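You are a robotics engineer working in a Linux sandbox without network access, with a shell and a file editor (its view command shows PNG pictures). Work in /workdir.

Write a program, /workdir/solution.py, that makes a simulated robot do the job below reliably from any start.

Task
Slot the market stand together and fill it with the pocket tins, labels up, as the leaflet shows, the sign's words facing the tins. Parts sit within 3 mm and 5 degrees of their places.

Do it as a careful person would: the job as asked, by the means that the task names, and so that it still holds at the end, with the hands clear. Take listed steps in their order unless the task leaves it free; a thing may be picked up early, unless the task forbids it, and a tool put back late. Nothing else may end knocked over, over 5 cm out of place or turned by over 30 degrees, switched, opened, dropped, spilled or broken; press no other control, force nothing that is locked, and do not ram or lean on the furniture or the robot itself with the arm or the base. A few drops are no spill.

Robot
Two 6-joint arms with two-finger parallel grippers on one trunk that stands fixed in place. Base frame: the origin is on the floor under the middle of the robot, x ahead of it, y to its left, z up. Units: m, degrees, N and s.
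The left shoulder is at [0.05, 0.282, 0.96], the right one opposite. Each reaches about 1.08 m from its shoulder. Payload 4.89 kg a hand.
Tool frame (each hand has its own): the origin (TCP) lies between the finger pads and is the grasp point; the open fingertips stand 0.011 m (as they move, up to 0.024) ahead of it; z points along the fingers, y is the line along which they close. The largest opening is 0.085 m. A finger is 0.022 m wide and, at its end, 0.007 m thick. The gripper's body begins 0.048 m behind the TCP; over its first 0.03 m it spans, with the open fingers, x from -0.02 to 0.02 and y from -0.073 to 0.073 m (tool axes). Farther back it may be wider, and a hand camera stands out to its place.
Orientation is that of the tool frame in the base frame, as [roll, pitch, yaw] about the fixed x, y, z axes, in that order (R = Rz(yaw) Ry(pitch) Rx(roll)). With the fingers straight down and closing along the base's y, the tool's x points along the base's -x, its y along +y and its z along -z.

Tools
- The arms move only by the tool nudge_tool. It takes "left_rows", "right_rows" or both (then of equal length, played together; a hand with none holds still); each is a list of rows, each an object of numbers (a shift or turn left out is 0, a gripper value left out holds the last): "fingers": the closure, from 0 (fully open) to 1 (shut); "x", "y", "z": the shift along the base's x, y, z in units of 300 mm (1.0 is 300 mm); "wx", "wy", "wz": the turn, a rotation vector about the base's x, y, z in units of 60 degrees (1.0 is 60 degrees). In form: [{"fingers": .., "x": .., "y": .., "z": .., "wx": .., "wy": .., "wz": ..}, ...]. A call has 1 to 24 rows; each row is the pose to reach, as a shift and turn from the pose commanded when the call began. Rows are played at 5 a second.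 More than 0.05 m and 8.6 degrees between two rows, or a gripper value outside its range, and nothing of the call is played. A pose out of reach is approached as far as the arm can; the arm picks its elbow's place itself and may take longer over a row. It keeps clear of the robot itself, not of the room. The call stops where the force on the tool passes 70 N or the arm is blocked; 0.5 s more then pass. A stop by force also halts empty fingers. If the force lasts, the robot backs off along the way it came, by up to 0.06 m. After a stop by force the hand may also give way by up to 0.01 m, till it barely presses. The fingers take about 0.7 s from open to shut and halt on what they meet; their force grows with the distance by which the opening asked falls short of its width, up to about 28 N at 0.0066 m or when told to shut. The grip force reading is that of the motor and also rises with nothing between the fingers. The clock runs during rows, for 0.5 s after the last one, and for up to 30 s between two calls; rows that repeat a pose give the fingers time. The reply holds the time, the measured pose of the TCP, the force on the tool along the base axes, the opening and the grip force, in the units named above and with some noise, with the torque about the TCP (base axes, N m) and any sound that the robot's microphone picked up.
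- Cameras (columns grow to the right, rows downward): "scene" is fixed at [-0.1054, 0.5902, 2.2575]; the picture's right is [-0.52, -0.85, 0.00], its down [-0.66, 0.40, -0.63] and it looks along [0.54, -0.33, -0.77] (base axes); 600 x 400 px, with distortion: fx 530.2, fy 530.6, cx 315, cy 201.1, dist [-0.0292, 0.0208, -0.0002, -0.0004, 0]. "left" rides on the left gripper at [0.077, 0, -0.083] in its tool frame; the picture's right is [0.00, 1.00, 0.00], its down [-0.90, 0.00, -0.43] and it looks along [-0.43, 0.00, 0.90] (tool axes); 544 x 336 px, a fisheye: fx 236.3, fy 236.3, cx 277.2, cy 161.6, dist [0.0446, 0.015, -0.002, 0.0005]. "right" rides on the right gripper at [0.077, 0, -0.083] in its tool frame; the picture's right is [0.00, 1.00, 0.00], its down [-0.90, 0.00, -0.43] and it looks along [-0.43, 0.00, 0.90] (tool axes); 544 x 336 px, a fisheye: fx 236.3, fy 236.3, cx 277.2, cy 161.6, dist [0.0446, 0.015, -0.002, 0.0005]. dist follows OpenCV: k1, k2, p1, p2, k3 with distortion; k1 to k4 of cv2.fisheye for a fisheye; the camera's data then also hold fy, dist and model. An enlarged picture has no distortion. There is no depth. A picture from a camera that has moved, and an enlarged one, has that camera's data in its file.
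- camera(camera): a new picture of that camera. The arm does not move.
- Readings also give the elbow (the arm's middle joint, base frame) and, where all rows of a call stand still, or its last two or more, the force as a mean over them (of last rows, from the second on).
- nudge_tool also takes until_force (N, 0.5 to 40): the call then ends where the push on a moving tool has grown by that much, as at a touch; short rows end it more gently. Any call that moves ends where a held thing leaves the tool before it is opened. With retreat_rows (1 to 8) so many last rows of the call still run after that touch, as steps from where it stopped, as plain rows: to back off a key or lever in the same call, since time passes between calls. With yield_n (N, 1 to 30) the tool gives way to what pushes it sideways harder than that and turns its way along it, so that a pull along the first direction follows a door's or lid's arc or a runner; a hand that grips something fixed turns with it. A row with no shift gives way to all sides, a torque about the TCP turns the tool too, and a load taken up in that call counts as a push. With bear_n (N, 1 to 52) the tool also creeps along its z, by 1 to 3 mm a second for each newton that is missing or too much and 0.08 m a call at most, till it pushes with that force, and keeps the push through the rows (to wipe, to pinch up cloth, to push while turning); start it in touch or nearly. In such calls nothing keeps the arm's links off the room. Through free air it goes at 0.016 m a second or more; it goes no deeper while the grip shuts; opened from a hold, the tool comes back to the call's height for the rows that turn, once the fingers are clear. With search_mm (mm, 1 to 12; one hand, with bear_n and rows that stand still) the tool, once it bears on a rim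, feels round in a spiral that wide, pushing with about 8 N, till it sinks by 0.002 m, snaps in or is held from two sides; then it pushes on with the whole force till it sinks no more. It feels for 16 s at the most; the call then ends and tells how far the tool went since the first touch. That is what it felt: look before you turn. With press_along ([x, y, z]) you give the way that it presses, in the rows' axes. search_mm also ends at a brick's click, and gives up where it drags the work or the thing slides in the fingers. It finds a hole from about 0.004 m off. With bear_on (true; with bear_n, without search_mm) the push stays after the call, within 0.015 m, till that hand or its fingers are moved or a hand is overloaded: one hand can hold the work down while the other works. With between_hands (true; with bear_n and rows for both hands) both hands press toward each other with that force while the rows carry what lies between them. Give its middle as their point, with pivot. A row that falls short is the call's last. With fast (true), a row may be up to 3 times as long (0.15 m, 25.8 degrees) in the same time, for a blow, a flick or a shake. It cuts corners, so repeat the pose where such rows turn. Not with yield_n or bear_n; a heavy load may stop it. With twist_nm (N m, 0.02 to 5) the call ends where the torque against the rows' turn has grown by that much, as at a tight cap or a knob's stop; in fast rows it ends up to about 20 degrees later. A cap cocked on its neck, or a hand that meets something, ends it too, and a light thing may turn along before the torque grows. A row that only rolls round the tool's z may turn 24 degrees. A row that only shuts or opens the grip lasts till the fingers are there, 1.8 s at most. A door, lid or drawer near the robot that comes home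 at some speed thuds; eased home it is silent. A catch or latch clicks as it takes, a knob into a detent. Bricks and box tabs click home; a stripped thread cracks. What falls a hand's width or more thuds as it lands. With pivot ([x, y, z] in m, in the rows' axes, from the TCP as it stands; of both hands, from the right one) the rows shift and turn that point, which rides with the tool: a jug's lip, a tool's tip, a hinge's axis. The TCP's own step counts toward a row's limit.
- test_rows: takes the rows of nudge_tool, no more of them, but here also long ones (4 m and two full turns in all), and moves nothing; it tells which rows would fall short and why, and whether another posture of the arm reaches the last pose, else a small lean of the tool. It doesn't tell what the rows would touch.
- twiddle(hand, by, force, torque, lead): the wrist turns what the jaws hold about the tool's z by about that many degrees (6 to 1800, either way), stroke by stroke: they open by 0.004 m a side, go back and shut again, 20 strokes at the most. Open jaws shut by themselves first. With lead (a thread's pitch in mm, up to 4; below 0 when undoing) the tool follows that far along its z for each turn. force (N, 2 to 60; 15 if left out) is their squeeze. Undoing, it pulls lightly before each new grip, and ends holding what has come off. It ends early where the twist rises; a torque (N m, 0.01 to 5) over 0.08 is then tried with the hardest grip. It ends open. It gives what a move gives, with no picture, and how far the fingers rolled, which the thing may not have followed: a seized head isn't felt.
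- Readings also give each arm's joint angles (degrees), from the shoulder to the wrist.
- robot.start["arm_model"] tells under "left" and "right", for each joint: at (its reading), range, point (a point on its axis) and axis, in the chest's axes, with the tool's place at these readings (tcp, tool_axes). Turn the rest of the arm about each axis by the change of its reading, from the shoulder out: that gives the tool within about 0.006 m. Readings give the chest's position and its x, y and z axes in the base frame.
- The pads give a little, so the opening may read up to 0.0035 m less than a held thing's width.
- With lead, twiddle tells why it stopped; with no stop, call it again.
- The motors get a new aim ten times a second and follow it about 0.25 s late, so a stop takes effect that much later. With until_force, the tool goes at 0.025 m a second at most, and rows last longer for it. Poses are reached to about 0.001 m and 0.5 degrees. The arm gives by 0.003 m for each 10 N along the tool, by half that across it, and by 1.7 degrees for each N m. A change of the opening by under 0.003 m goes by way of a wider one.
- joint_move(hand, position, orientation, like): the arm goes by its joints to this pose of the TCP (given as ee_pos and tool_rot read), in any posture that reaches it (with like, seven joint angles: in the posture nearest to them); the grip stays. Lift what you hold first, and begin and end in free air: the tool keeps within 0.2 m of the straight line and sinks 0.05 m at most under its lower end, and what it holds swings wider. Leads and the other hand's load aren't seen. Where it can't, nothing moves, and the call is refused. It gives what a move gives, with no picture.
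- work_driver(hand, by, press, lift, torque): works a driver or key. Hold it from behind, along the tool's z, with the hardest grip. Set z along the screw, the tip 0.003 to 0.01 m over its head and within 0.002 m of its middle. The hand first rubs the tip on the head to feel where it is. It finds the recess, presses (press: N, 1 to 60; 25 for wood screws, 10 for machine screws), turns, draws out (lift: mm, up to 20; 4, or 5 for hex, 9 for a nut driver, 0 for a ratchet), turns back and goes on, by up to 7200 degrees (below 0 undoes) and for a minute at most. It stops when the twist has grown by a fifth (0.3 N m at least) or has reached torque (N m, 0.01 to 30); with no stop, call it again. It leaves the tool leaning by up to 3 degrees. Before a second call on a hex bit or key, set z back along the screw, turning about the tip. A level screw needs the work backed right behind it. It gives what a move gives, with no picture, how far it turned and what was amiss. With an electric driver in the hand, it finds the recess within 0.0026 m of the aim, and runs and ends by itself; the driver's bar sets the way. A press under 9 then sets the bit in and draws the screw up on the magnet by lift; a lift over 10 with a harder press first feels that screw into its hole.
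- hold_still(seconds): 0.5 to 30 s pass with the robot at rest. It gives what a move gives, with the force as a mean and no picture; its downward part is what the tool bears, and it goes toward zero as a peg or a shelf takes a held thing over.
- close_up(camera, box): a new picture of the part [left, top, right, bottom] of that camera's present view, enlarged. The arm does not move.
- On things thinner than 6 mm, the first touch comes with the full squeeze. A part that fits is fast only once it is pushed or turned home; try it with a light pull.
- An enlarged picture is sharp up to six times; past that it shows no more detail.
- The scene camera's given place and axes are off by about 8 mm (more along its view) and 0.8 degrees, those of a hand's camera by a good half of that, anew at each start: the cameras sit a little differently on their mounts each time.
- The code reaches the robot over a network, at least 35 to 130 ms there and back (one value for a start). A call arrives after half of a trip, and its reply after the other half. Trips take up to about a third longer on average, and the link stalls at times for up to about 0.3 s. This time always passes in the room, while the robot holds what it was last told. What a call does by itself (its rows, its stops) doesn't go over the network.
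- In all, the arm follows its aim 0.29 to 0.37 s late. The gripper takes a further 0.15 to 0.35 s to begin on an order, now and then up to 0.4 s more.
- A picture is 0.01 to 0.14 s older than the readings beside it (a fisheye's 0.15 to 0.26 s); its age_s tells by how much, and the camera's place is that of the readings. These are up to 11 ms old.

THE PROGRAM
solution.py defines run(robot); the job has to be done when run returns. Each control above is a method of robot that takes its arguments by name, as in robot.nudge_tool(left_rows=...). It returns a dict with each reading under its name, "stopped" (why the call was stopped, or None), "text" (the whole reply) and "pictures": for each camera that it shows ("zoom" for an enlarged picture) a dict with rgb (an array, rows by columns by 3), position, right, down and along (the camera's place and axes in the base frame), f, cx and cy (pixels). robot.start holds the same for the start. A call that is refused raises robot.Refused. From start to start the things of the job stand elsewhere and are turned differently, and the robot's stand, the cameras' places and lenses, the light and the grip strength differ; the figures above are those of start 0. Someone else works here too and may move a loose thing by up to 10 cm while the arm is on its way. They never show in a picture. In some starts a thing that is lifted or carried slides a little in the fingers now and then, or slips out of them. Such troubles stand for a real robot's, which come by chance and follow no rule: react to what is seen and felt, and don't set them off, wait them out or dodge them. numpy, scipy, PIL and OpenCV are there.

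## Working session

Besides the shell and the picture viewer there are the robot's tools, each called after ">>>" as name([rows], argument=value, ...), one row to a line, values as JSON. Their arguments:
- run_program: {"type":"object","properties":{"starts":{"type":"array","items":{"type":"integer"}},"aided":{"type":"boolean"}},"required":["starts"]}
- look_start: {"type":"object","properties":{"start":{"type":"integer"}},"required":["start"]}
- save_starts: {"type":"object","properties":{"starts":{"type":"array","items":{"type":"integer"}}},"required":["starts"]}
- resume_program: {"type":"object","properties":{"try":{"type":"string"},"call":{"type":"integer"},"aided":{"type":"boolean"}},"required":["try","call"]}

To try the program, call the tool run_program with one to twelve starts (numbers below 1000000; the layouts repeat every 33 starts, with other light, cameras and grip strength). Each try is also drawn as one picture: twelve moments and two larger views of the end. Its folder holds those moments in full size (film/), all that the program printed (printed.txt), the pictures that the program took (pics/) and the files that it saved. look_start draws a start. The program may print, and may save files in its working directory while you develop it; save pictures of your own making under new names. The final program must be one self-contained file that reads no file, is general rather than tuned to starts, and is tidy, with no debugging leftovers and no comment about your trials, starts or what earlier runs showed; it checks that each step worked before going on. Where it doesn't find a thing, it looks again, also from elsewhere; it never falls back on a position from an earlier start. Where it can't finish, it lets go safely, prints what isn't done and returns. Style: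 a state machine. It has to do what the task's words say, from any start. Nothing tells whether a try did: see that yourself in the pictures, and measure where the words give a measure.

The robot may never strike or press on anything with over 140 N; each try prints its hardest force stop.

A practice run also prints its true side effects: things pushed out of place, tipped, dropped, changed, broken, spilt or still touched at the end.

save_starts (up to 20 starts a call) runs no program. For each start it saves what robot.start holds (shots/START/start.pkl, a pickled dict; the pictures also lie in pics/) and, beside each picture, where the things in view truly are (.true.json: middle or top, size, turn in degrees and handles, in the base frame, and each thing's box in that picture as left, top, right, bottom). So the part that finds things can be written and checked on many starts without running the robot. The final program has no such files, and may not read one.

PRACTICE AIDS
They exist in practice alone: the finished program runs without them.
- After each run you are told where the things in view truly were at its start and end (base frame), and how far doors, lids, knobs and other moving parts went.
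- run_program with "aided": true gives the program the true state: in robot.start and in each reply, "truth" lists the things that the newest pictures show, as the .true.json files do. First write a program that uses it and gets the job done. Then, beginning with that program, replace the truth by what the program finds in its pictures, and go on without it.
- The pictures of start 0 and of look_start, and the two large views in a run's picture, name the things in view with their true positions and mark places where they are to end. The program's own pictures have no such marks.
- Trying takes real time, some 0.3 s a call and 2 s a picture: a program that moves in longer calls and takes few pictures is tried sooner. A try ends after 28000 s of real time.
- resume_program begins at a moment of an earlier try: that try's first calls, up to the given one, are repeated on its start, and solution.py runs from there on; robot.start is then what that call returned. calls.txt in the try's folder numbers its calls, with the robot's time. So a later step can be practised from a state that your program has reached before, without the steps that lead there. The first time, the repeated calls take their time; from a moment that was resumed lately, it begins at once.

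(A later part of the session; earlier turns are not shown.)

```bash
cd /workdir && cat mk.sh && wc -l src/*.py && cat src/a_geometry.py src/b_vision.py
```

```text
#!/bin/bash
# mk.sh [dev file ...] : build solution.py from src, with development hooks appended; mk.sh final : without them
cd /workdir; cat src/[a-z]_*.py > core.py; cat core.py hook.py > dev.py
if [ "$1" == final ]; then grep -v '#dev$' core.py > solution.py; else cat dev.py "$@" > solution.py; fi
python3 -m py_compile solution.py
   322 src/a_geometry.py
   261 src/b_vision.py
   287 src/c_arm.py
   362 src/d_world.py
   253 src/e_plan.py
   705 src/f_job.py
  2190 total
"""Slot the market stand together and fill it with the pocket tins.

The job follows the leaflet: two sides, three shelves, the calendula, comfrey
and lavender tins from the lowest shelf up, and last the sign.

Things are found by fitting their edges to enlarged pictures of the hand
cameras. Poses are 4 x 4 matrices in the desk frame: its origin is the middle
of the plinth's top, x points to the back of the stand, y to the left, z up.
"""
import contextlib
import enum
import functools
import itertools

import cv2
import numpy as np
from scipy.ndimage import median_filter
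from scipy.optimize import least_squares
from scipy.spatial.transform import Rotation

MM = 0.001
UP = np.array([0.0, 0.0, 1.0])
FULL_OPENING = 0.085
SPARE_REACH = 4 * MM

# The kit's dimensions.
DESK_Z = -22 * MM
MAT_Z = -13 * MM
GROOVE_X, GROOVE_Y, GROOVE_DEPTH = 7 * MM, 98 * MM, 14 * MM
TABS = [(-71 * MM, 34 * MM), (-13 * MM, 64 * MM), (45 * MM, 94 * MM)]  # along a side, tread height
TAB_HEIGHT = 13 * MM
FORK_X, FORK_TOP, SIGN_SEAT, NOTCH = 87 * MM, 152 * MM, 120 * MM, 12 * MM
POCKETS = (-60 * MM, 0.0, 60 * MM)
POCKET_FLOOR = 5.5 * MM
ROW_COLOURS = ("calendula", "comfrey", "lavender")


# ---------------------------------------------------------------- poses

def unit(vectors):
    return vectors / (np.linalg.norm(vectors, axis=-1, keepdims=True) + 1e-12)


def shift(x=0.0, y=0.0, z=0.0):
    pose = np.eye(4)
    pose[:3, 3] = x, y, z
    return pose


def turn(axes, degrees):
    pose = np.eye(4)
    pose[:3, :3] = Rotation.from_euler(axes, degrees, degrees=True).as_matrix()
    return pose


def twist(vector):
    """The pose of a shift (first three numbers) and a rotation vector (last three)."""
    pose = shift(*vector[:3])
    pose[:3, :3] = cv2.Rodrigues(np.array(vector[3:], float))[0]
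    return pose


def inverse(pose):
    result = np.eye(4)
    result[:3, :3] = pose[:3, :3].T
    result[:3, 3] = -pose[:3, :3].T @ pose[:3, 3]
    return result


def carry(pose, points):
    return np.asarray(points) @ pose[:3, :3].T + pose[:3, 3]


def placed(pose, position):
    """The same orientation at another position."""
    result = pose.copy()
    result[:3, 3] = position
    return result


def rotation_between(start, end):
    return Rotation.from_matrix(end[:3, :3] @ start[:3, :3].T).as_rotvec()


def gap_between(a, b):
    """Distance and angle (degrees) between two poses."""
    return np.linalg.norm(a[:3, 3] - b[:3, 3]), np.degrees(np.linalg.norm(rotation_between(a, b)))


def heading_of(pose):
    """The turn about the vertical, read from the y axis."""
    return np.degrees(np.arctan2(-pose[0, 1], pose[1, 1]))


def tilt_of(pose):
    return np.degrees(np.arccos(np.clip(pose[2, 2], -1, 1)))


def wrap(degrees):
    return (degrees + 180) % 360 - 180


def hand_pose(heading, tilt):
    """Fingers down, leaning by tilt toward the heading; the camera trails behind."""
    return turn("yz", [180 - tilt, heading])


# ---------------------------------------------------------------- models of the things

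def boxes_mm(*boxes):
    """Boxes given as (x0, x1, y0, y1, z0, z1) in mm, as an array of low and high corners."""
    return np.sort(np.array(boxes, float).reshape(-1, 3, 2), axis=2).transpose(0, 2, 1) * MM


def cubes(middles, half):
    return np.stack([middles - half, middles + half], 1)


def corners_of(boxes, margin=0.0):
    """The corners of one box round them all."""
    return np.array(list(itertools.product(*zip(boxes[:, 0].min(0) - margin, boxes[:, 1].max(0) + margin))))


def skin(boxes, spacing):
    """Points that cover the faces of the boxes."""
    points = []
    for low, high in boxes:
        axes = [np.linspace(a, b, int(np.ceil((b - a) / spacing)) + 1) for a, b in zip(low, high)]
        grid = np.stack(np.meshgrid(*axes), -1).reshape(-1, 3)
        points.append(grid[((grid == low) | (grid == high)).any(1)])
    return np.vstack(points)


def polyline(corners, facing=(0, 0, 0), closed=True):
    """Samples (point, tangent, facing) along straight edges between corners given in mm."""
    corners = np.array(corners, float) * MM
    samples = []
    for a, b in list(zip(corners, np.roll(corners, -1, 0)))[:None if closed else -1]:
        length = np.linalg.norm(b - a)
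        if length > 5 * MM:
            count = int(np.clip(length / (3 * MM), 3, 30))
            for part in np.linspace(2 * MM / length, 1 - 2 * MM / length, count):
                samples.append([a + part * (b - a), (b - a) / length, facing])
    return samples


def rectangle(x0, x1, y0, y1, z, facing=(0, 0, 1)):
    return polyline([(x0, y0, z), (x1, y0, z), (x1, y1, z), (x0, y1, z)], facing)


def circle(x, z, radius, count, rise=1.0, outward=0.0):
    samples = []
    for angle in np.arange(count) * 2 * np.pi / count:
        out = np.array([np.cos(angle), np.sin(angle), 0])
        samples.append([(radius * out + (x, 0, z)) * MM, np.cross(UP, out), rise * UP + outward * out])
    return samples


def board(outline, thickness):
    """The edges of an upright board with this outline (x, z)."""
    half = thickness / 2
    samples = [s for y in (-half, half) for s in polyline([(x, y, z) for x, z in outline])]
    return samples + [s for x, z in outline for s in polyline([(x, -half, z), (x, half, z)], closed=False)]


class Shape:
    """A thing's edges, and boxes that stand for its bulk.

    Spans tell, for each axis along which fingers can close on it, where they then touch it (mm).
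    Faint edges are only of use where the thing is not seen from above.
    """

    def __init__(self, name, samples, boxes, faint=(), round_=False, **spans):
        self.name, self.boxes, self.round = name, boxes, round_
        self.spans = {"xyz".index(axis): np.array(span) * MM for axis, span in spans.items()}
        self.points, self.tangents, self.facings = np.array([*samples, *faint], float).transpose(1, 0, 2)
        self.faint = np.arange(len(self.points)) >= len(samples)
        self.rising = round_ & (self.facings[:, 2] == 1)  # a label's edge, which is whiter outside
        self.skin = skin(boxes, 8 * MM)
        self.middle = (self.skin.min(0) + self.skin.max(0)) / 2

    def visible(self, pose, eye):
        """Which of its edge samples the thing turns toward an eye."""
        eye = carry(inverse(pose), eye)
        sight = unit(eye - self.points)
        facing = (np.sum(self.facings * sight, 1) > 0.12) | ~self.facings.any(1)
        covered = self.faint & (sight[:, 2] > 0.4) if self.round else hidden(eye, self.points, [Solid(self.boxes)])
        return facing & ~covered & (np.abs(np.sum(self.tangents * sight, 1)) < 0.97)

    def closing_axis(self, grip):
        return max(self.spans, key=lambda axis: abs(grip[axis, 1]))

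    def width(self, grip):
        """How wide the thing is between the pads; a grip is the tool's pose in the thing's frame."""
        return np.ptp(self.spans[self.closing_axis(grip)])

    def resting(self, pose, height):
        """This orientation, with the thing's middle over the origin and its lowest point at a height."""
        points = self.skin @ pose[:3, :3].T
        return placed(pose, [*-(pose[:3, :3] @ self.middle)[:2], height - points[:, 2].min()])


def plinth_shape():
    samples = rectangle(-118, 118, -118, 118, 0) + rectangle(-114, -100, -110, 110, 0)
    samples += rectangle(-92.7, 106.7, 93.05, 102.95, 0) + rectangle(-92.7, 106.7, -102.95, -93.05, 0)
    return Shape("plinth", samples, boxes_mm((-118, 118, -118, 118, -22, 0)))


def side_shape():
    outline, boxes = [(-99, 1)], []
    for (x, z), front in zip(np.array(TABS) / MM, (-99, -41, 17)):
        outline += [(front, z), (x - 10, z), (x - 10, z + 10), (x - 8, z + 13), (x + 8, z + 13),
                    (x + 10, z + 10), (x + 10, z), (front + 58, z)]
        boxes += [(front, 99, -4.5, 4.5, 0, z), (x - 9, x + 9, -4.5, 4.5, 0, z + 13)]
    outline += [(75, 152), (82, 152), (83.3, 148), (83.3, 132), (90.7, 132), (90.7, 148), (92, 152),
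                (99, 152), (99, 1)]
    boxes += [(75, 99, -4.5, 4.5, 0, 132), (75, 82.5, -4.5, 4.5, 130, 152), (91.5, 99, -4.5, 4.5, 130, 152)]
    return Shape("side", board(outline, 9), boxes_mm(*boxes), y=(-4.5, 4.5), z=(0, 77))


def shelf_shape():
    samples = rectangle(-114, 114, -26, 26, 11, (0, 0, 0)) + rectangle(-114, 114, -26, 26, 0, (0, 0, 0))
    for x, (z, facing) in itertools.product((-98, 98), ((11, UP), (0, -UP))):
        samples += rectangle(x - 5.2, x + 5.2, -10.6, 10.6, z, facing)
    for x in POCKETS:
        samples += circle(x / MM, 11, 21.2, 28)
    return Shape("shelf", samples, boxes_mm((-114, 114, -26, 26, 0, 11)), y=(-26, 26))


def sign_shape():
    outline = [(-114, 1), (-114, 62), (114, 62), (114, 1), (103.3, 1), (103.3, 13), (92.7, 13), (92.7, 1),
               (-92.7, 1), (-92.7, 13), (-103.3, 13), (-103.3, 1)]
    face = (0, -1, 0)
    samples = board(outline, 6) + polyline([(-80.5, -3, 19), (80.5, -3, 19), (80.5, -3, 55), (-80.5, -3, 55)], face)
    boxes = boxes_mm((-114, 114, -3, 3, 13, 62), (-92.7, 92.7, -3, 3, 0, 14),
                     (-114, -103.3, -3, 3, 0, 14), (103.3, 114, -3, 3, 0, 14))
    return Shape("sign", samples, boxes, y=(-3, 3), z=(0, 62))


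def tin_shape():
    samples = circle(0, 19, 18.3, 48) + circle(0, 1.0, 19.3, 24, -0.15, 1.0)
    faint = circle(0, 0, 18.6, 48, -1.0) + circle(0, 8.8, 19.6, 36, 0.0, 1.0) + circle(0, 18.3, 19.7, 36, 0.0, 1.0)
    boxes = boxes_mm((-20, 20, -9, 9, 0, 19), (-9, 9, -20, 20, 0, 19), (-16, 16, -16, 16, 0, 19))
    return Shape("tin", samples, boxes, faint, round_=True, x=(-20, 20), y=(-20, 20), z=(0, 19))


def leaflet_shape():
    """The sheet with its drawing of the stand from above, and behind it the easel on which it leans back."""
    samples = polyline([(0, 211, 0), (0, -211, 0), (0, -211, 305), (0, 211, 305)])
    samples += polyline([(0, -66, 12), (0, -135, 12), (0, -135, 81), (0, -66, 81)])
    return Shape("leaflet", samples, boxes_mm((0, 172, -211, 211, 0, 305)))


PLINTH, SIDE, SHELF, SIGN, TIN = plinth_shape(), side_shape(), shelf_shape(), sign_shape(), tin_shape()
LEAFLET, EASEL = leaflet_shape(), shift(z=DESK_Z + 3 * MM) @ turn("y", 29)


def fingertip(opening):
    """How far the fingertips stand ahead of the TCP."""
    return np.sqrt(0.0572 ** 2 - (opening / 2 - 0.006) ** 2) - 0.0331


def gripper_boxes(opening):
    tip, gap = fingertip(opening) / MM, opening / 2 / MM
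    boxes = [(-20, 20, -40, 40, -90, -48), (-39, 39, -39, 39, -200, -88)]
    for s in (-1, 1):
        boxes += [(-11, 11, s * gap, s * (gap + 7), tip - 36, tip),
                  (-8, 8, s * (gap + 7), s * (gap + 12), tip - 36, tip - 8),
                  (-18, 18, s * gap, s * (gap + 16), -60, tip - 33),
                  (-14, 14, s * gap, s * (gap + 31), -60, tip - 41),
                  (-20, 20, s * 30, s * max(62, gap + 31), -90, -46)]
    return boxes_mm(*boxes)


CAMERA_BOXES = boxes_mm((64, 102, -15, 15, -113, -76), (38, 70, -7, 7, -127, -98), (-58, -28, -22, 22, -120, -76))


def hand_boxes(opening):
    return np.vstack([gripper_boxes(opening), CAMERA_BOXES])


def grown(boxes, margin):
    return boxes + np.array([[-margin], [margin]])


class Solid:
    """Boxes at a pose."""

    def __init__(self, boxes, pose=np.eye(4)):
        self.boxes, self.back = boxes, inverse(pose)
        corners = carry(pose, corners_of(boxes))
        self.low, self.high = corners.min(0), corners.max(0)


def hidden(eye, points, solids):
    """Which points the solids hide from the eye."""
    result = np.zeros(len(points), bool)
    for solid in solids:
        origin = carry(solid.back, eye)
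        rays = (carry(solid.back, points) - origin)[:, None] + 1e-12
        a, b = (solid.boxes[:, 0] + 0.3 * MM - origin) / rays, (solid.boxes[:, 1] - 0.3 * MM - origin) / rays
        enter, leave = np.minimum(a, b).max(2), np.maximum(a, b).min(2)
        result |= ((enter < leave) & (enter < 1) & (leave > 0)).any(1)
    return result


def clearance(points, solids, enough=0.03):
    """The least distance from the points to the solids; negative inside them."""
    x, y, z = np.ascontiguousarray(points.T)
    least, low, high = enough, np.array([x.min(), y.min(), z.min()]), np.array([x.max(), y.max(), z.max()])
    for solid in solids:
        (x0, y0, z0), (x1, y1, z1) = solid.low - max(least, 0), solid.high + max(least, 0)
        if low[2] < z1 and low[1] < y1 and high[1] > y0 and low[0] < x1 and high[0] > x0:
            near = points[(z < z1) & (z > z0) & (y < y1) & (y > y0) & (x < x1) & (x > x0)]
            if len(near):
                near = carry(solid.back, near)[:, None]
                beyond = np.maximum(solid.boxes[:, 0] - near, near - solid.boxes[:, 1])
                distance = np.linalg.norm(np.maximum(beyond, 0), axis=2) + np.minimum(beyond.max(2), 0)
                least = min(least, distance.min())
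    return least


# ---------------------------------------------------------------- seeing

CONTRAST = np.array([[1 / 3, 1 / 3, 1 / 3], [1.0, -1.0, 0.0], [0.0, 0.8, -0.8]], np.float32)
EDGE_MIN = 0.035
RIM_SCALE = 2000  # pixels per metre from which the bare rim round a label shows
BINS = 8


def camera_pose(picture):
    u, _, v = np.linalg.svd(np.column_stack([picture["right"], picture["down"], picture["along"]]))
    pose = shift(*picture["position"])
    pose[:3, :3] = u @ v
    return pose


def distort(picture, rays):
    """The pixels at which a camera with a real lens shows rays given in its own axes."""
    k = picture["dist"]
    off_axis = np.hypot(rays[..., 0], rays[..., 1]) + 1e-9
    if picture["model"] == "fisheye":
        t = np.arctan2(off_axis, rays[..., 2])
        radius = t * (1 + k[0] * t ** 2 + k[1] * t ** 4 + k[2] * t ** 6 + k[3] * t ** 8)
    else:
        t = np.minimum(off_axis / np.maximum(rays[..., 2], 1e-6), 2)
        radius = t * (1 + k[0] * t ** 2 + k[1] * t ** 4)
    scale = (radius / off_axis)[..., None] * (picture["f"], picture["fy"])
    return rays[..., :2] * scale + (picture["cx"], picture["cy"])


def sample(image, pixels):
    pixels = pixels.astype(np.float32)
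    return cv2.remap(image, pixels[..., 0], pixels[..., 1], cv2.INTER_LINEAR, borderMode=cv2.BORDER_REPLICATE)


class View:
    """An enlarged picture, with the camera's and the hand's poses when it was taken."""

    def __init__(self, picture, tool, eye, opening):
        self.rgb = np.asarray(picture["rgb"])
        self.f, self.centre = picture["f"], np.array([picture["cx"], picture["cy"]])
        self.tool, self.camera, self.opening, self.blockers = tool, tool @ eye, opening, []
        self.image = cv2.GaussianBlur(self.rgb.astype(np.float32) @ CONTRAST.T, (0, 0), 0.8)
        self.size = np.array(self.rgb.shape[1::-1])

    def project(self, points):
        local = carry(inverse(self.camera), points)
        depth = np.maximum(local[..., 2], 1e-3)
        return self.centre + self.f * local[..., :2] / depth[..., None], depth

    def shows(self, points, solids=(), border=4):
        pixels, depth = self.project(points)
        inside = ((pixels > border) & (pixels < self.size - 1 - border)).all(1) & (depth > 0.015)
        fingers = grown(gripper_boxes(self.opening), 1.5 * MM)
        return inside & ~hidden(self.camera[:3, 3], points, [Solid(fingers, self.tool), *self.blockers, *solids])

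    def colours(self, points):
        return sample(self.rgb, self.project(points)[0][None])[0].astype(float)

    def edges(self, shape, pose, solids=()):
        """The samples of a shape that should show: indices, pixels, unit normals and pixels per metre."""
        points, tangents = carry(pose, shape.points), shape.tangents @ pose[:3, :3].T
        index = np.flatnonzero(shape.visible(pose, self.camera[:3, 3]) & self.shows(points, solids))
        pixels, depth = self.project(points[index])
        along = unit(self.project(points[index] + 1e-4 * tangents[index])[0] - pixels)
        return index, pixels, along[:, ::-1] * (-1, 1), self.f / depth

    def match(self, shape, pose, reach, solids=()):
        """For each sample that should show, the picture's edge within reach (m) across it."""
        index, pixels, normals, scale = self.edges(shape, pose, solids)
        if not len(index):
            return index, pixels, normals, np.zeros(0), scale
        span = np.clip(reach * scale, 1.5, 30)[:, None]
        steps = np.arange(-np.ceil(span.max()) - 1, np.ceil(span.max()) + 1.1, 0.5)
        line = pixels[:, None] + steps[:, None] * normals[:, None]
        aside = 1.5 * normals[:, None, ::-1] * (1, -1)
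        before, on, after = (sample(self.image, line + k * aside) for k in (-1, 0, 1))
        profile = (before + on + after) / 3
        across = np.linalg.norm(profile[:, 2:] - profile[:, :-2], axis=2)
        lengthwise = np.linalg.norm(after - before, axis=2)[:, 1:-1] / 3
        light = profile[..., 0].mean(1, keepdims=True) + 25
        a, b, c, steps = across[:, :-2], across[:, 1:-1], across[:, 2:], steps[2:-2]
        peak = (b >= a) & (b > c) & (b > 2 * lengthwise[:, 1:-1]) & (b > EDGE_MIN * light) & (np.abs(steps) <= span)
        whiteness = (profile @ np.linalg.inv(CONTRAST).T).min(2)
        rising = shape.rising[index] & (scale > RIM_SCALE)
        peak &= ~rising[:, None] | (whiteness[:, 3:-1] > whiteness[:, 1:-3])
        merit = np.where(peak, np.sqrt(b / light) * np.exp(-(steps / span) ** 2), 0)
        best = np.arange(len(index)), merit.argmax(1)
        offset = steps[best[1]] + 0.25 * (a - c)[best] / np.minimum((a - 2 * b + c)[best], -1e-6)
        strength = np.where(peak[best], (b / light)[best], 0)
        offset = np.where(peak[best], offset, 0)
        return index, pixels + offset[:, None] * normals, normals, strength, scale

    def edge_maps(self, radius):
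        """How much more than its surroundings each pixel lies near an edge, for each edge direction."""
        gx, gy = (cv2.Sobel(self.image, cv2.CV_32F, *d, scale=0.125) for d in ((1, 0), (0, 1)))
        xx, yy, xy = (gx * gx).sum(2), (gy * gy).sum(2), (gx * gy).sum(2)
        power = np.hypot(xx - yy, 2 * xy) / (cv2.blur(self.image[..., 0], (9, 9)) + 25) ** 2
        strength, direction = power / (power + (2 * EDGE_MIN) ** 2), np.arctan2(2 * xy, xx - yy) / 2
        disc = cv2.getStructuringElement(cv2.MORPH_ELLIPSE, (2 * radius + 1,) * 2)
        maps = []
        for k in range(BINS):
            near = cv2.dilate((strength * np.cos(direction - k * np.pi / BINS) ** 10).astype(np.float32), disc)
            near = cv2.GaussianBlur(near, (0, 0), 0.6 * radius)
            maps.append(near - 0.7 * cv2.blur(near, (10 * radius + 1,) * 2))
        return np.array(maps)


class Fit:
    """A pose, the share of the expected edges that the pictures bear out, and how many they are."""

    def __init__(self, pose, shares, count):
        self.pose, self.shares, self.count = pose, shares, count
        self.support = min(shares, default=0.0)
        self.merit = count * self.support

    def good(self, support=0.55, count=25):
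        return self.support >= support and self.count >= count


def fit_pose(shape, pose, views, sigma, reach=3 * MM, solids=()):
    """Refine a pose. Sigma is how far it may be off: three shifts (mm) and three turns (degrees), in its own axes."""
    stiffness = np.diag(1 / (np.r_[np.array(sigma[:3]) * MM, np.radians(sigma[3:])] + 1e-7) ** 2)
    prior, change = pose, np.zeros(6)
    for reach in np.geomspace(reach, 0.7 * MM, max(3, int(2.5 * np.log2(reach / (0.35 * MM))))):
        matches = [view.match(shape, pose, reach, solids) for view in views]
        for _ in range(3):
            lhs, rhs = stiffness.copy(), -stiffness @ change
            for view, (index, found, normals, strength, scale) in zip(views, matches):
                to_camera = inverse(view.camera) @ pose
                local = carry(to_camera, shape.points[index])
                flat = local[:, :2] / local[:, 2:]
                error = np.sum((view.centre + view.f * flat - found) * normals, 1)
                pull = np.c_[normals, -np.sum(normals * flat, 1)] * (view.f / local[:, 2:]) @ to_camera[:3, :3]
                jacobian = np.c_[pull, np.cross(shape.points[index], pull)]
                noise = np.maximum(0.5, 0.15 * MM * scale)
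                weight = np.minimum(strength / (3 * EDGE_MIN), 1) / (3 * noise) ** 2
                weight /= 1 + (error / np.maximum(noise, 0.35 * reach * scale)) ** 2
                lhs += jacobian.T @ (weight[:, None] * jacobian)
                rhs -= jacobian.T @ (weight * error)
            change += np.linalg.solve(lhs, rhs)
            pose = prior @ twist(change)
    return judge_pose(shape, pose, views, solids)


def best_fit(shape, guesses, views, sigma, reach, solids=()):
    """Of the fits from several guesses, the one that the most edges bear out."""
    fits = (fit_pose(shape, guess, views, sigma, reach, solids) for guess in guesses)
    return max(fits, key=lambda fit: fit.count, default=None)


def judge_pose(shape, pose, views, solids=()):
    shares, count = [], 0
    for view in views:
        index, found, _, strength, scale = view.match(shape, pose, 0.8 * MM, solids)
        error = np.linalg.norm(view.project(carry(pose, shape.points[index]))[0] - found, axis=1)
        borne_out = (strength > 0) & (error < np.maximum(1.2, 0.6 * MM * scale))
        count += borne_out.sum()
        if len(index) >= 12:
            shares.append(borne_out.mean())
    return Fit(pose, shares, count)


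def scan(shape, turns, views, low, high, step, count, plane=np.eye(3)[:2]):
    """The likeliest poses of a shape: each of the given poses is tried at all shifts in a plane from low to high."""
    xs, ys = np.arange(low[0], high[0] + step, step), np.arange(low[1], high[1] + step, step)
    grid = np.stack(np.meshgrid(xs, ys, indexing="ij"), -1).reshape(-1, 2) @ plane
    if not len(grid):
        return []
    scores = np.zeros((len(turns), len(grid)), np.float32)
    for view in views:
        axes, centre = view.camera[:3, :3], grid.mean(0) + turns[0][:3, 3]
        maps = view.edge_maps(max(1, round(0.6 * step * view.f / np.linalg.norm(centre - view.camera[:3, 3]))))
        moves = (grid @ axes).astype(np.float32)
        for score, pose in zip(scores, turns):
            index = np.flatnonzero(shape.visible(pose, view.camera[:3, 3] - grid.mean(0)))
            index = index[np.linspace(0, len(index) - 1, min(len(index), 90)).astype(int)]
            local = carry(inverse(view.camera) @ pose, shape.points[index]).astype(np.float32)
            for point, along in zip(local, shape.tangents[index] @ pose[:3, :3].T @ axes):
                x, y, z = (moves + point).T
                z = np.maximum(z, 1e-3)
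                u, v = x / z, y / z
                direction = np.arctan2(along[0] - u * along[2], v * along[2] - along[1])
                k = np.rint(direction * (BINS / np.pi)).astype(int) % BINS
                u = np.rint(u * view.f + view.centre[0]).astype(int)
                v = np.rint(v * view.f + view.centre[1]).astype(int)
                inside = (u >= 0) & (u < view.size[0]) & (v >= 0) & (v < view.size[1])
                score += maps[k, v * inside, u * inside] * inside / len(index)
    best = scores.max(0).reshape(len(xs), len(ys))
    peaks = np.flatnonzero((best == cv2.dilate(best, np.ones((5, 5), np.uint8))) & (best > 0))
    peaks = peaks[np.argsort(-best.ravel()[peaks])][:count]
    return [shift(*grid[i]) @ turns[scores[:, i].argmax()] for i in peaks]


def fit_together(view, things, solids, slack, plane):
    """How things that stand together are displaced, by up to slack in a plane; None if too little of them shows."""
    samples = []
    for thing in things:
        index, axes = view.edges(thing.shape, thing.pose, solids)[0], thing.pose[:3, :3].T
        samples += zip(carry(thing.pose, thing.shape.points[index]), thing.shape.tangents[index] @ axes,
                       np.zeros((len(index), 3)))
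    if len(samples) < 40:
        return None
    scene = Shape("scene", samples, boxes_mm((0, 1, 0, 1, -99, -98)))
    guesses = [np.eye(4)]
    for depth in (0, -0.6 * slack, 0.6 * slack) if slack > 0.01 else (0,):
        layer = shift(*depth * np.cross(*plane))
        guesses += scan(scene, [layer], [view], (-slack, -slack), (slack, slack), 1.5 * MM, 3, plane)
    fits = [fit_pose(scene, guess, [view], (slack / MM,) * 3 + (50 * slack,) * 3, 2 * MM) for guess in guesses]
    return max(fits, key=lambda fit: fit.count * (1.1 if fit is fits[0] else 1))


def register(view, things, solids, slack):
    """Correct a view's own pose, which may be off by slack, by known things in it; tells whether they show."""
    fit = fit_together(view, things, solids, slack, view.camera[:3, :2].T)
    log("register", fit and (ps(fit.pose), "%.2f" % fit.support, fit.count))  #dev
    if not fit or not fit.good():
        return False
    view.camera, view.tool = inverse(fit.pose) @ view.camera, inverse(fit.pose) @ view.tool
    return True


def spot_plinth(pictures):
    """Rough poses of the plinth in the base frame, best first, from whole pictures of any cameras."""
    cell, half = 5 * MM, 29
    xs, ys = np.arange(0.15, 1.3, cell), np.arange(-1.0, 1.0, cell)
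    px, py = np.meshgrid(*[np.arange(-half, half + 1) * cell] * 2, indexing="ij")
    templates = []
    for heading in range(-70, 71, 5):
        x, y = np.moveaxis(np.stack([px, py], -1) @ turn("z", heading)[:2, :2], -1, 0)
        stripe = (abs(x + 0.107) < 0.007) & (abs(y) < 0.11)
        flanks = (abs(x + 0.107) < 0.03) & (abs(y) < 0.13) & ~((abs(x + 0.107) < 0.012) & (abs(y) < 0.115))
        top = (abs(x - 0.01) < 0.1) & (abs(y) < 0.11)
        around = (abs(x) < 0.14) & (abs(y) < 0.14) & ((abs(x) > 0.125) | (abs(y) > 0.125))
        grooves = (abs(x - GROOVE_X) < 0.1) & (abs(abs(y) - GROOVE_Y) < 0.005)
        green = stripe / stripe.sum() - flanks / flanks.sum()
        light = around / around.sum() - 0.5 * top / top.sum() - 0.5 * grooves / grooves.sum()
        templates.append((heading, np.float32(np.dstack([green, 0.25 * light]))))
    features = []
    for picture in pictures:
        r, g, b = np.moveaxis(cv2.GaussianBlur(np.float32(picture["rgb"]), (0, 0), 0.7) + 8, 2, 0)
        light = np.log((r + g + b) / np.median(r + g + b))
        features.append(np.dstack([np.clip(8 * (g - np.maximum(r, b)) / g, 0, 1), np.clip(light, -1.2, 0.3)]))
    found = []
    for z in np.arange(0.66, 0.87, 0.025):
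        plane = np.stack([*np.meshgrid(xs, ys, indexing="ij"), np.full((len(xs), len(ys)), z)], -1)
        above = 0
        for picture, feature in zip(pictures, features):
            pixels = distort(picture, carry(inverse(camera_pose(picture)), plane))
            inside = ((pixels >= 0) & (pixels < feature.shape[1::-1])).all(2)
            above = above + sample(feature, pixels) * inside[..., None]
        for heading, template in templates:
            _, score, _, (j, i) = cv2.minMaxLoc(cv2.matchTemplate(np.float32(above), template, cv2.TM_CCORR))
            found.append((score, shift(xs[i + half], ys[j + half], z) @ turn("z", heading)))
    found.sort(key=lambda item: -item[0])
    distinct = []
    for _, pose in found:
        if all(gap_between(pose, other)[0] > 0.08 for other in distinct):
            distinct.append(pose)
    return distinct[:3]
```

```bash
cd /workdir && cat src/c_arm.py
```

```text
# ---------------------------------------------------------------- the arms

LINK_RADIUS, BERTH = 0.06, 0.19
ROWS_PER_CALL, ROW_SHIFT, ROW_TURN = 21, 0.3, 60
SETTLED = 1.4 * MM


class Halted(Exception):
    """A move through free air was stopped."""

    def __init__(self, arm, reason):
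        super().__init__(reason)
        self.arm = arm


@functools.lru_cache(maxsize=None)
def hand_skin(opening_mm):
    boxes = hand_boxes(opening_mm * MM)
    fine = boxes[:, 1, 2] > -0.04  # the fingers and their links, which must not straddle a thin board
    return np.vstack([skin(boxes[fine], 5.5 * MM), skin(boxes[~fine], 13 * MM)])


def bare_hand(opening):
    """Points on the hand, in the tool frame."""
    return hand_skin(round(opening / MM))


def loaded_hand(shape, grip):
    """Points on the hand and on the thing that it holds, in the tool frame."""
    return np.vstack([bare_hand(shape.width(grip)), carry(inverse(grip), shape.skin)])


def steps(start, end, length=0.04, angle=7.5):
    """Poses along the straight way from start (left out) to end."""
    distance, degrees = gap_between(start, end)
    count = max(1, int(np.ceil(max(distance / length, degrees / angle))))
    move, rotation = end[:3, 3] - start[:3, 3], rotation_between(start, end)
    return [placed(twist(np.r_[0, 0, 0, part * rotation]) @ start, start[:3, 3] + part * move)
            for part in np.arange(1, count + 1) / count]


class Arm:
    """One arm with its hand's camera. Each arm keeps its own measure of where the desk frame is."""

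    def __init__(self, robot, name):
        def length(vector, axis):
            return np.linalg.norm(np.cross(vector, axis))

        self.robot, self.name, self.reading = robot, name, robot.start
        model, chest = robot.start["arm_model"][name], np.array(robot.start["chest position"])
        joints, tcp = np.array(model["point"]), np.array(model["tcp"])
        across, fingers = np.array(model["axis"][1]), np.array(model["tool_axes"][2])
        self.base = chest + joints[0]
        self.upper, self.fore = length(joints[3] - joints[1], across), length(joints[4] - joints[3], across)
        self.link, self.hand = length(joints[6] - joints[5], fingers), (tcp - joints[5]) @ fingers
        self.offset = (joints[5] - joints[0]) @ across
        self.lens = {key: value for key, value in robot.start["pictures"][name].items() if key != "rgb"}
        self.aim = self.measured()
        self.eye, self.desk, self.calibrated = inverse(self.aim) @ camera_pose(self.lens), np.eye(4), False
        self.pad_offset = None  # how far along the tool's y the camera sees the middle between the pads

    # What the arm reads.

    def read(self, key):
        return np.array(self.reading[f"{self.name}_{key}"], float)

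    def measured(self):
        return placed(turn("xyz", self.read("tool_rot")), self.read("ee_pos"))

    @property
    def pose(self):
        return inverse(self.desk) @ self.measured()

    @property
    def target(self):
        """The pose that the arm was last told to take."""
        return inverse(self.desk) @ self.aim

    @property
    def opening(self):
        return float(np.clip(self.read("grip_width"), 0, FULL_OPENING))

    @property
    def force(self):
        return self.read("force") @ self.desk[:3, :3]

    # Where the arm can go.

    def outward(self, position):
        """The level direction from the arm's base to a position."""
        return unit((position - carry(inverse(self.desk), self.base)) * (1, 1, 0))

    def bearing(self, position):
        x, y, _ = self.outward(position)
        return np.degrees(np.arctan2(y, x))

    def posture(self, pose, wrist_limit=168):
        """The reach left to spare at a pose (below zero if it can't be taken), and points along the links."""
        x, y, z, position = (self.desk @ pose)[:3].T
        wrist = position - self.hand * z - self.base
        radius = np.hypot(*wrist[:2])
        if radius < 0.24:
            return -MM, None
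        angle = np.arctan2(wrist[1], wrist[0]) - np.arcsin(self.offset / radius)
        across = np.array([-np.sin(angle), np.cos(angle), 0])
        link = np.cross(z, across)
        bend = np.linalg.norm(link) + 1e-9
        link /= bend
        end = wrist - self.link * link - self.offset * across
        span = np.linalg.norm(end)
        spare = self.upper + self.fore - span
        if spare < 0 or span < 0.25 or bend < 0.3 or abs(np.arctan2(link @ y, -link @ x)) > np.radians(wrist_limit):
            return min(spare, -MM), None
        along = (self.upper ** 2 - self.fore ** 2 + span ** 2) / (2 * span)
        elbow = (along * end + np.sqrt(self.upper ** 2 - along ** 2) * np.cross(end, across)) / span
        links = np.vstack([np.linspace(elbow, end, 6), np.linspace(end, wrist - self.link * link, 3)[1:], wrist])
        return spare, carry(inverse(self.desk), links + self.base)

    @property
    def solids(self):
        """The hand and, roughly, the links, where they now are."""
        links = self.posture(self.pose)[1]
        boxes = [] if links is None else [Solid(cubes(links, LINK_RADIUS))]
        return [Solid(hand_boxes(self.opening), self.pose), *boxes]

    @property
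    def berth(self):
        """The room round the upper arm that the robot keeps the other arm out of."""
        return Solid(cubes(carry(inverse(self.desk), np.linspace(self.base, self.read("elbow"), 4)), BERTH))

    def room(self, pose, bulk, solids):
        """The spare reach, and the clearance of the links and of the hand's bulk (points in the tool frame)."""
        spare, links = self.posture(pose)
        if spare < SPARE_REACH:
            return spare, -1.0
        return spare, min(clearance(carry(pose, bulk), solids), clearance(links, solids, 0.1) - LINK_RADIUS)

    def route(self, start, goal, bulk, solids, margin=0.018):
        """Corners of a clear way to the goal, the lowest that is found; None if there is none."""
        ends = [(end[:3, 3], self.room(end, bulk, solids)[1]) for end in (start, goal)]

        def clear(a, b):
            for pose in steps(a, b, 0.015, 5)[::-1]:
                near_ends = (max(free, -0.05) - 1.5 * MM + 0.2 * np.linalg.norm(pose[:3, 3] - at) for at, free in ends)
                if self.room(pose, bulk, solids)[1] < min(margin, *near_ends):
                    return False
            return True

        def raised(pose, height, pull):
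            return shift(*(max(height - pose[2, 3], 0) * UP - pull * self.outward(pose[:3, 3]))) @ pose

        if self.posture(goal)[0] < SPARE_REACH:
            return None
        if clear(start, goal):
            return [goal]
        lowest = min(start[2, 3], goal[2, 3])
        for height in lowest + np.array([0.03, 0.06, 0.09, 0.12, 0.16, 0.2, 0.25, 0.3]):
            pulls = (0, 0.03, 0.07, 0.14)
            firsts = [p for p in (raised(start, height, pull) for pull in pulls) if clear(start, p)]
            lasts = [p for p in (raised(goal, height, pull) for pull in pulls) if firsts and clear(goal, p)]
            for first, last in itertools.product(firsts, lasts):
                if clear(first, last):
                    return [first, last, goal]
            for (first, last), swing in itertools.product(zip(firsts, lasts), (0, -45, 45)):
                middle = (first[:3, 3] + last[:3, 3]) / 2
                neutral = placed(hand_pose(self.bearing(middle) + swing, 20), middle)
                if clear(first, neutral) and clear(neutral, last):
                    return [first, neutral, last, goal]
        return self.route(start, goal, bulk, solids, margin / 2) if margin > 0.005 else None

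    def vantages(self, point, heading, tilt, distance, bulk, solids):
        """Free poses from which the camera looks at a point, beginning with the nearest to the one asked for."""
        aside = np.cross(self.outward(point), UP)
        changes = itertools.product((0, 0.04, 0.08, 0.13), (0, -20, 20, -40, 40, -65, 65, -90, 90), range(0, 50, 7))
        for farther, swing, lean in sorted(changes, key=lambda change: np.abs(change) @ (250, 0.6, 1)):
            pose = twist(np.r_[0, 0, 0, np.radians(lean) * aside]) @ hand_pose(heading + swing, tilt)
            pose = placed(pose, point - carry(pose @ self.eye, (0, 0, distance + farther)))
            spare, free = self.room(pose, bulk, solids)
            if spare > 0.015 and free > 0.02 and (pose @ self.eye)[2, 2] < -0.4:
                yield pose

    # Moving.

    def play(self, poses, opening=None, **options):
        """Play poses as rows; gives the reason if the move was stopped. The fingers narrow first, or widen last."""
        grips = [{}] * len(poses)
        if opening is not None:
            first = len(poses) - 3 if opening > self.opening else 0
            grips[first:] = [{"fingers": float(np.clip(1 - opening / FULL_OPENING, 0, 1))}] * len(poses[first:])
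        for first in range(0, len(poses), ROWS_PER_CALL):
            aims = [self.desk @ pose for pose in poses[first:first + ROWS_PER_CALL]]
            moves = [np.r_[(aim - self.aim)[:3, 3] / ROW_SHIFT, np.degrees(rotation_between(self.aim, aim)) / ROW_TURN]
                     for aim in aims]
            rows = [dict(zip(("x", "y", "z", "wx", "wy", "wz"), move.tolist()), **grip)
                    for move, grip in zip(moves, grips[first:])]
            self.reading = self.robot.nudge_tool(**{f"{self.name}_rows": rows}, **options)
            stopped = self.reading["stopped"]
            if not stopped and "as far as the arm can" in self.reading["text"]:
                stopped = gap_between(self.measured(), aims[-1])[0] > 2.5 * MM and "the rows fell short"
            if stopped:
                self.aim = self.stopped_aim([self.aim, *aims], stopped)
                return stopped
            self.aim = self.measured() if options.keys() & {"yield_n", "bear_n"} else aims[-1]
        return None

    def stopped_aim(self, aims, reason):
        """What the arm is told to hold after a stop: a pose on the rows' line, or else the one it has."""
        measured = self.measured()
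        if "row's line" not in reason:
            return measured
        line = [pose for a, b in zip(aims, aims[1:]) for pose in [a, *steps(a, b, 0.2 * MM, 0.1)]]
        return min(line, key=lambda pose: gap_between(pose, measured)[0])

    def follow(self, corners, opening=None, length=0.04):
        """Go through free air by these corners and come to rest."""
        poses = [self.target]
        for corner in corners:
            poses += steps(poses[-1], corner, length)
            poses.append(corner)
        stopped = self.play(poses[1:] + [corners[-1]], opening)
        if stopped:
            raise Halted(self, stopped)

    def creep(self, *corners):
        """A short, slow move, after which the order held is checked against where the hand is; gives the miss."""
        self.follow(corners, length=0.006)
        miss = gap_between(self.aim, self.measured())[0]
        share = 0.3 if miss < SETTLED else 0.85
        change = twist(np.r_[0, 0, 0, 0.3 * rotation_between(self.aim, self.measured())])
        self.aim = placed(change @ self.aim, ((1 - share) * self.aim + share * self.measured())[:3, 3])
        return miss

    def settle(self, goal):
        """Creep to a pose in free air, again if the hand ends up beside it."""
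        for _ in range(3):
            if self.creep(goal) < SETTLED:
                break

    def feel(self, goal, force, length, **options):
        """Move toward a goal until something resists; tells whether something did."""
        return self.play(steps(self.target, goal, length, 1) + [goal], until_force=force, **options)

    def set_fingers(self, opening):
        self.play([self.target] * 3, opening)

    # Looking.

    def look(self, points):
        """An enlarged picture that holds these points."""
        local = carry(inverse(self.pose @ self.eye), points)
        flat = np.clip(local[:, :2] / np.maximum(local[:, 2:], 0.02), -1.3, 1.3)
        half = np.clip(np.ptp(flat, axis=0).max() / 2 + 0.04, 0.2, 1.1)
        u, v = np.clip((flat.min(0) + flat.max(0)) / 2, (half - 1.4, -0.6), (1.4 - half, 0.6))
        corners = distort(self.lens, np.array([[u - half, v, 1], [u + half, v, 1]]))
        box = [corners[0, 0], corners[:, 1].mean() - 8, corners[1, 0], corners[:, 1].mean() + 8]
        picture = self.robot.close_up(camera=self.name, box=[int(round(b)) for b in box])["pictures"]["zoom"]
        return View(picture, self.pose, self.eye, self.opening)

    def calibrate(self, sightings, plinth):
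        """Find the camera's true seat and the desk frame from views of the plinth, each with its pose as fitted."""
        matches = []
        for view, pose in sightings:
            index, found, normals, strength, _ = view.match(PLINTH, pose, 0.8 * MM)
            seen = strength > 0
            matches.append((view, PLINTH.points[index[seen]], found[seen], normals[seen]))

        def changes(x):
            return self.eye @ twist(x[:6]), twist(np.r_[x[6:9], 0, 0, x[9]])

        def errors(x):
            eye, desk = changes(x)
            parts = [x[:6] / 0.02]
            for view, points, found, normals in matches:
                local = carry(inverse(view.tool @ eye) @ desk @ plinth, points)
                parts.append(np.sum((view.centre + view.f * local[:, :2] / local[:, 2:] - found) * normals, 1))
            return np.concatenate(parts)

        rough = least_squares(errors, np.zeros(10), x_scale=0.01).x
        result = least_squares(errors, rough, x_scale=0.01, loss="cauchy", f_scale=0.4)
        self.calibrated = np.median(np.abs(result.fun)) < 0.6
        log(self.name, "calibration", result.x[:3] * 1e3, np.degrees(result.x[3:6]), "residual %.2f" % np.median(np.abs(result.fun)))  #dev
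        if self.calibrated:
            self.eye, desk = changes(result.x)
            self.desk = self.desk @ desk
        return self.calibrated
```

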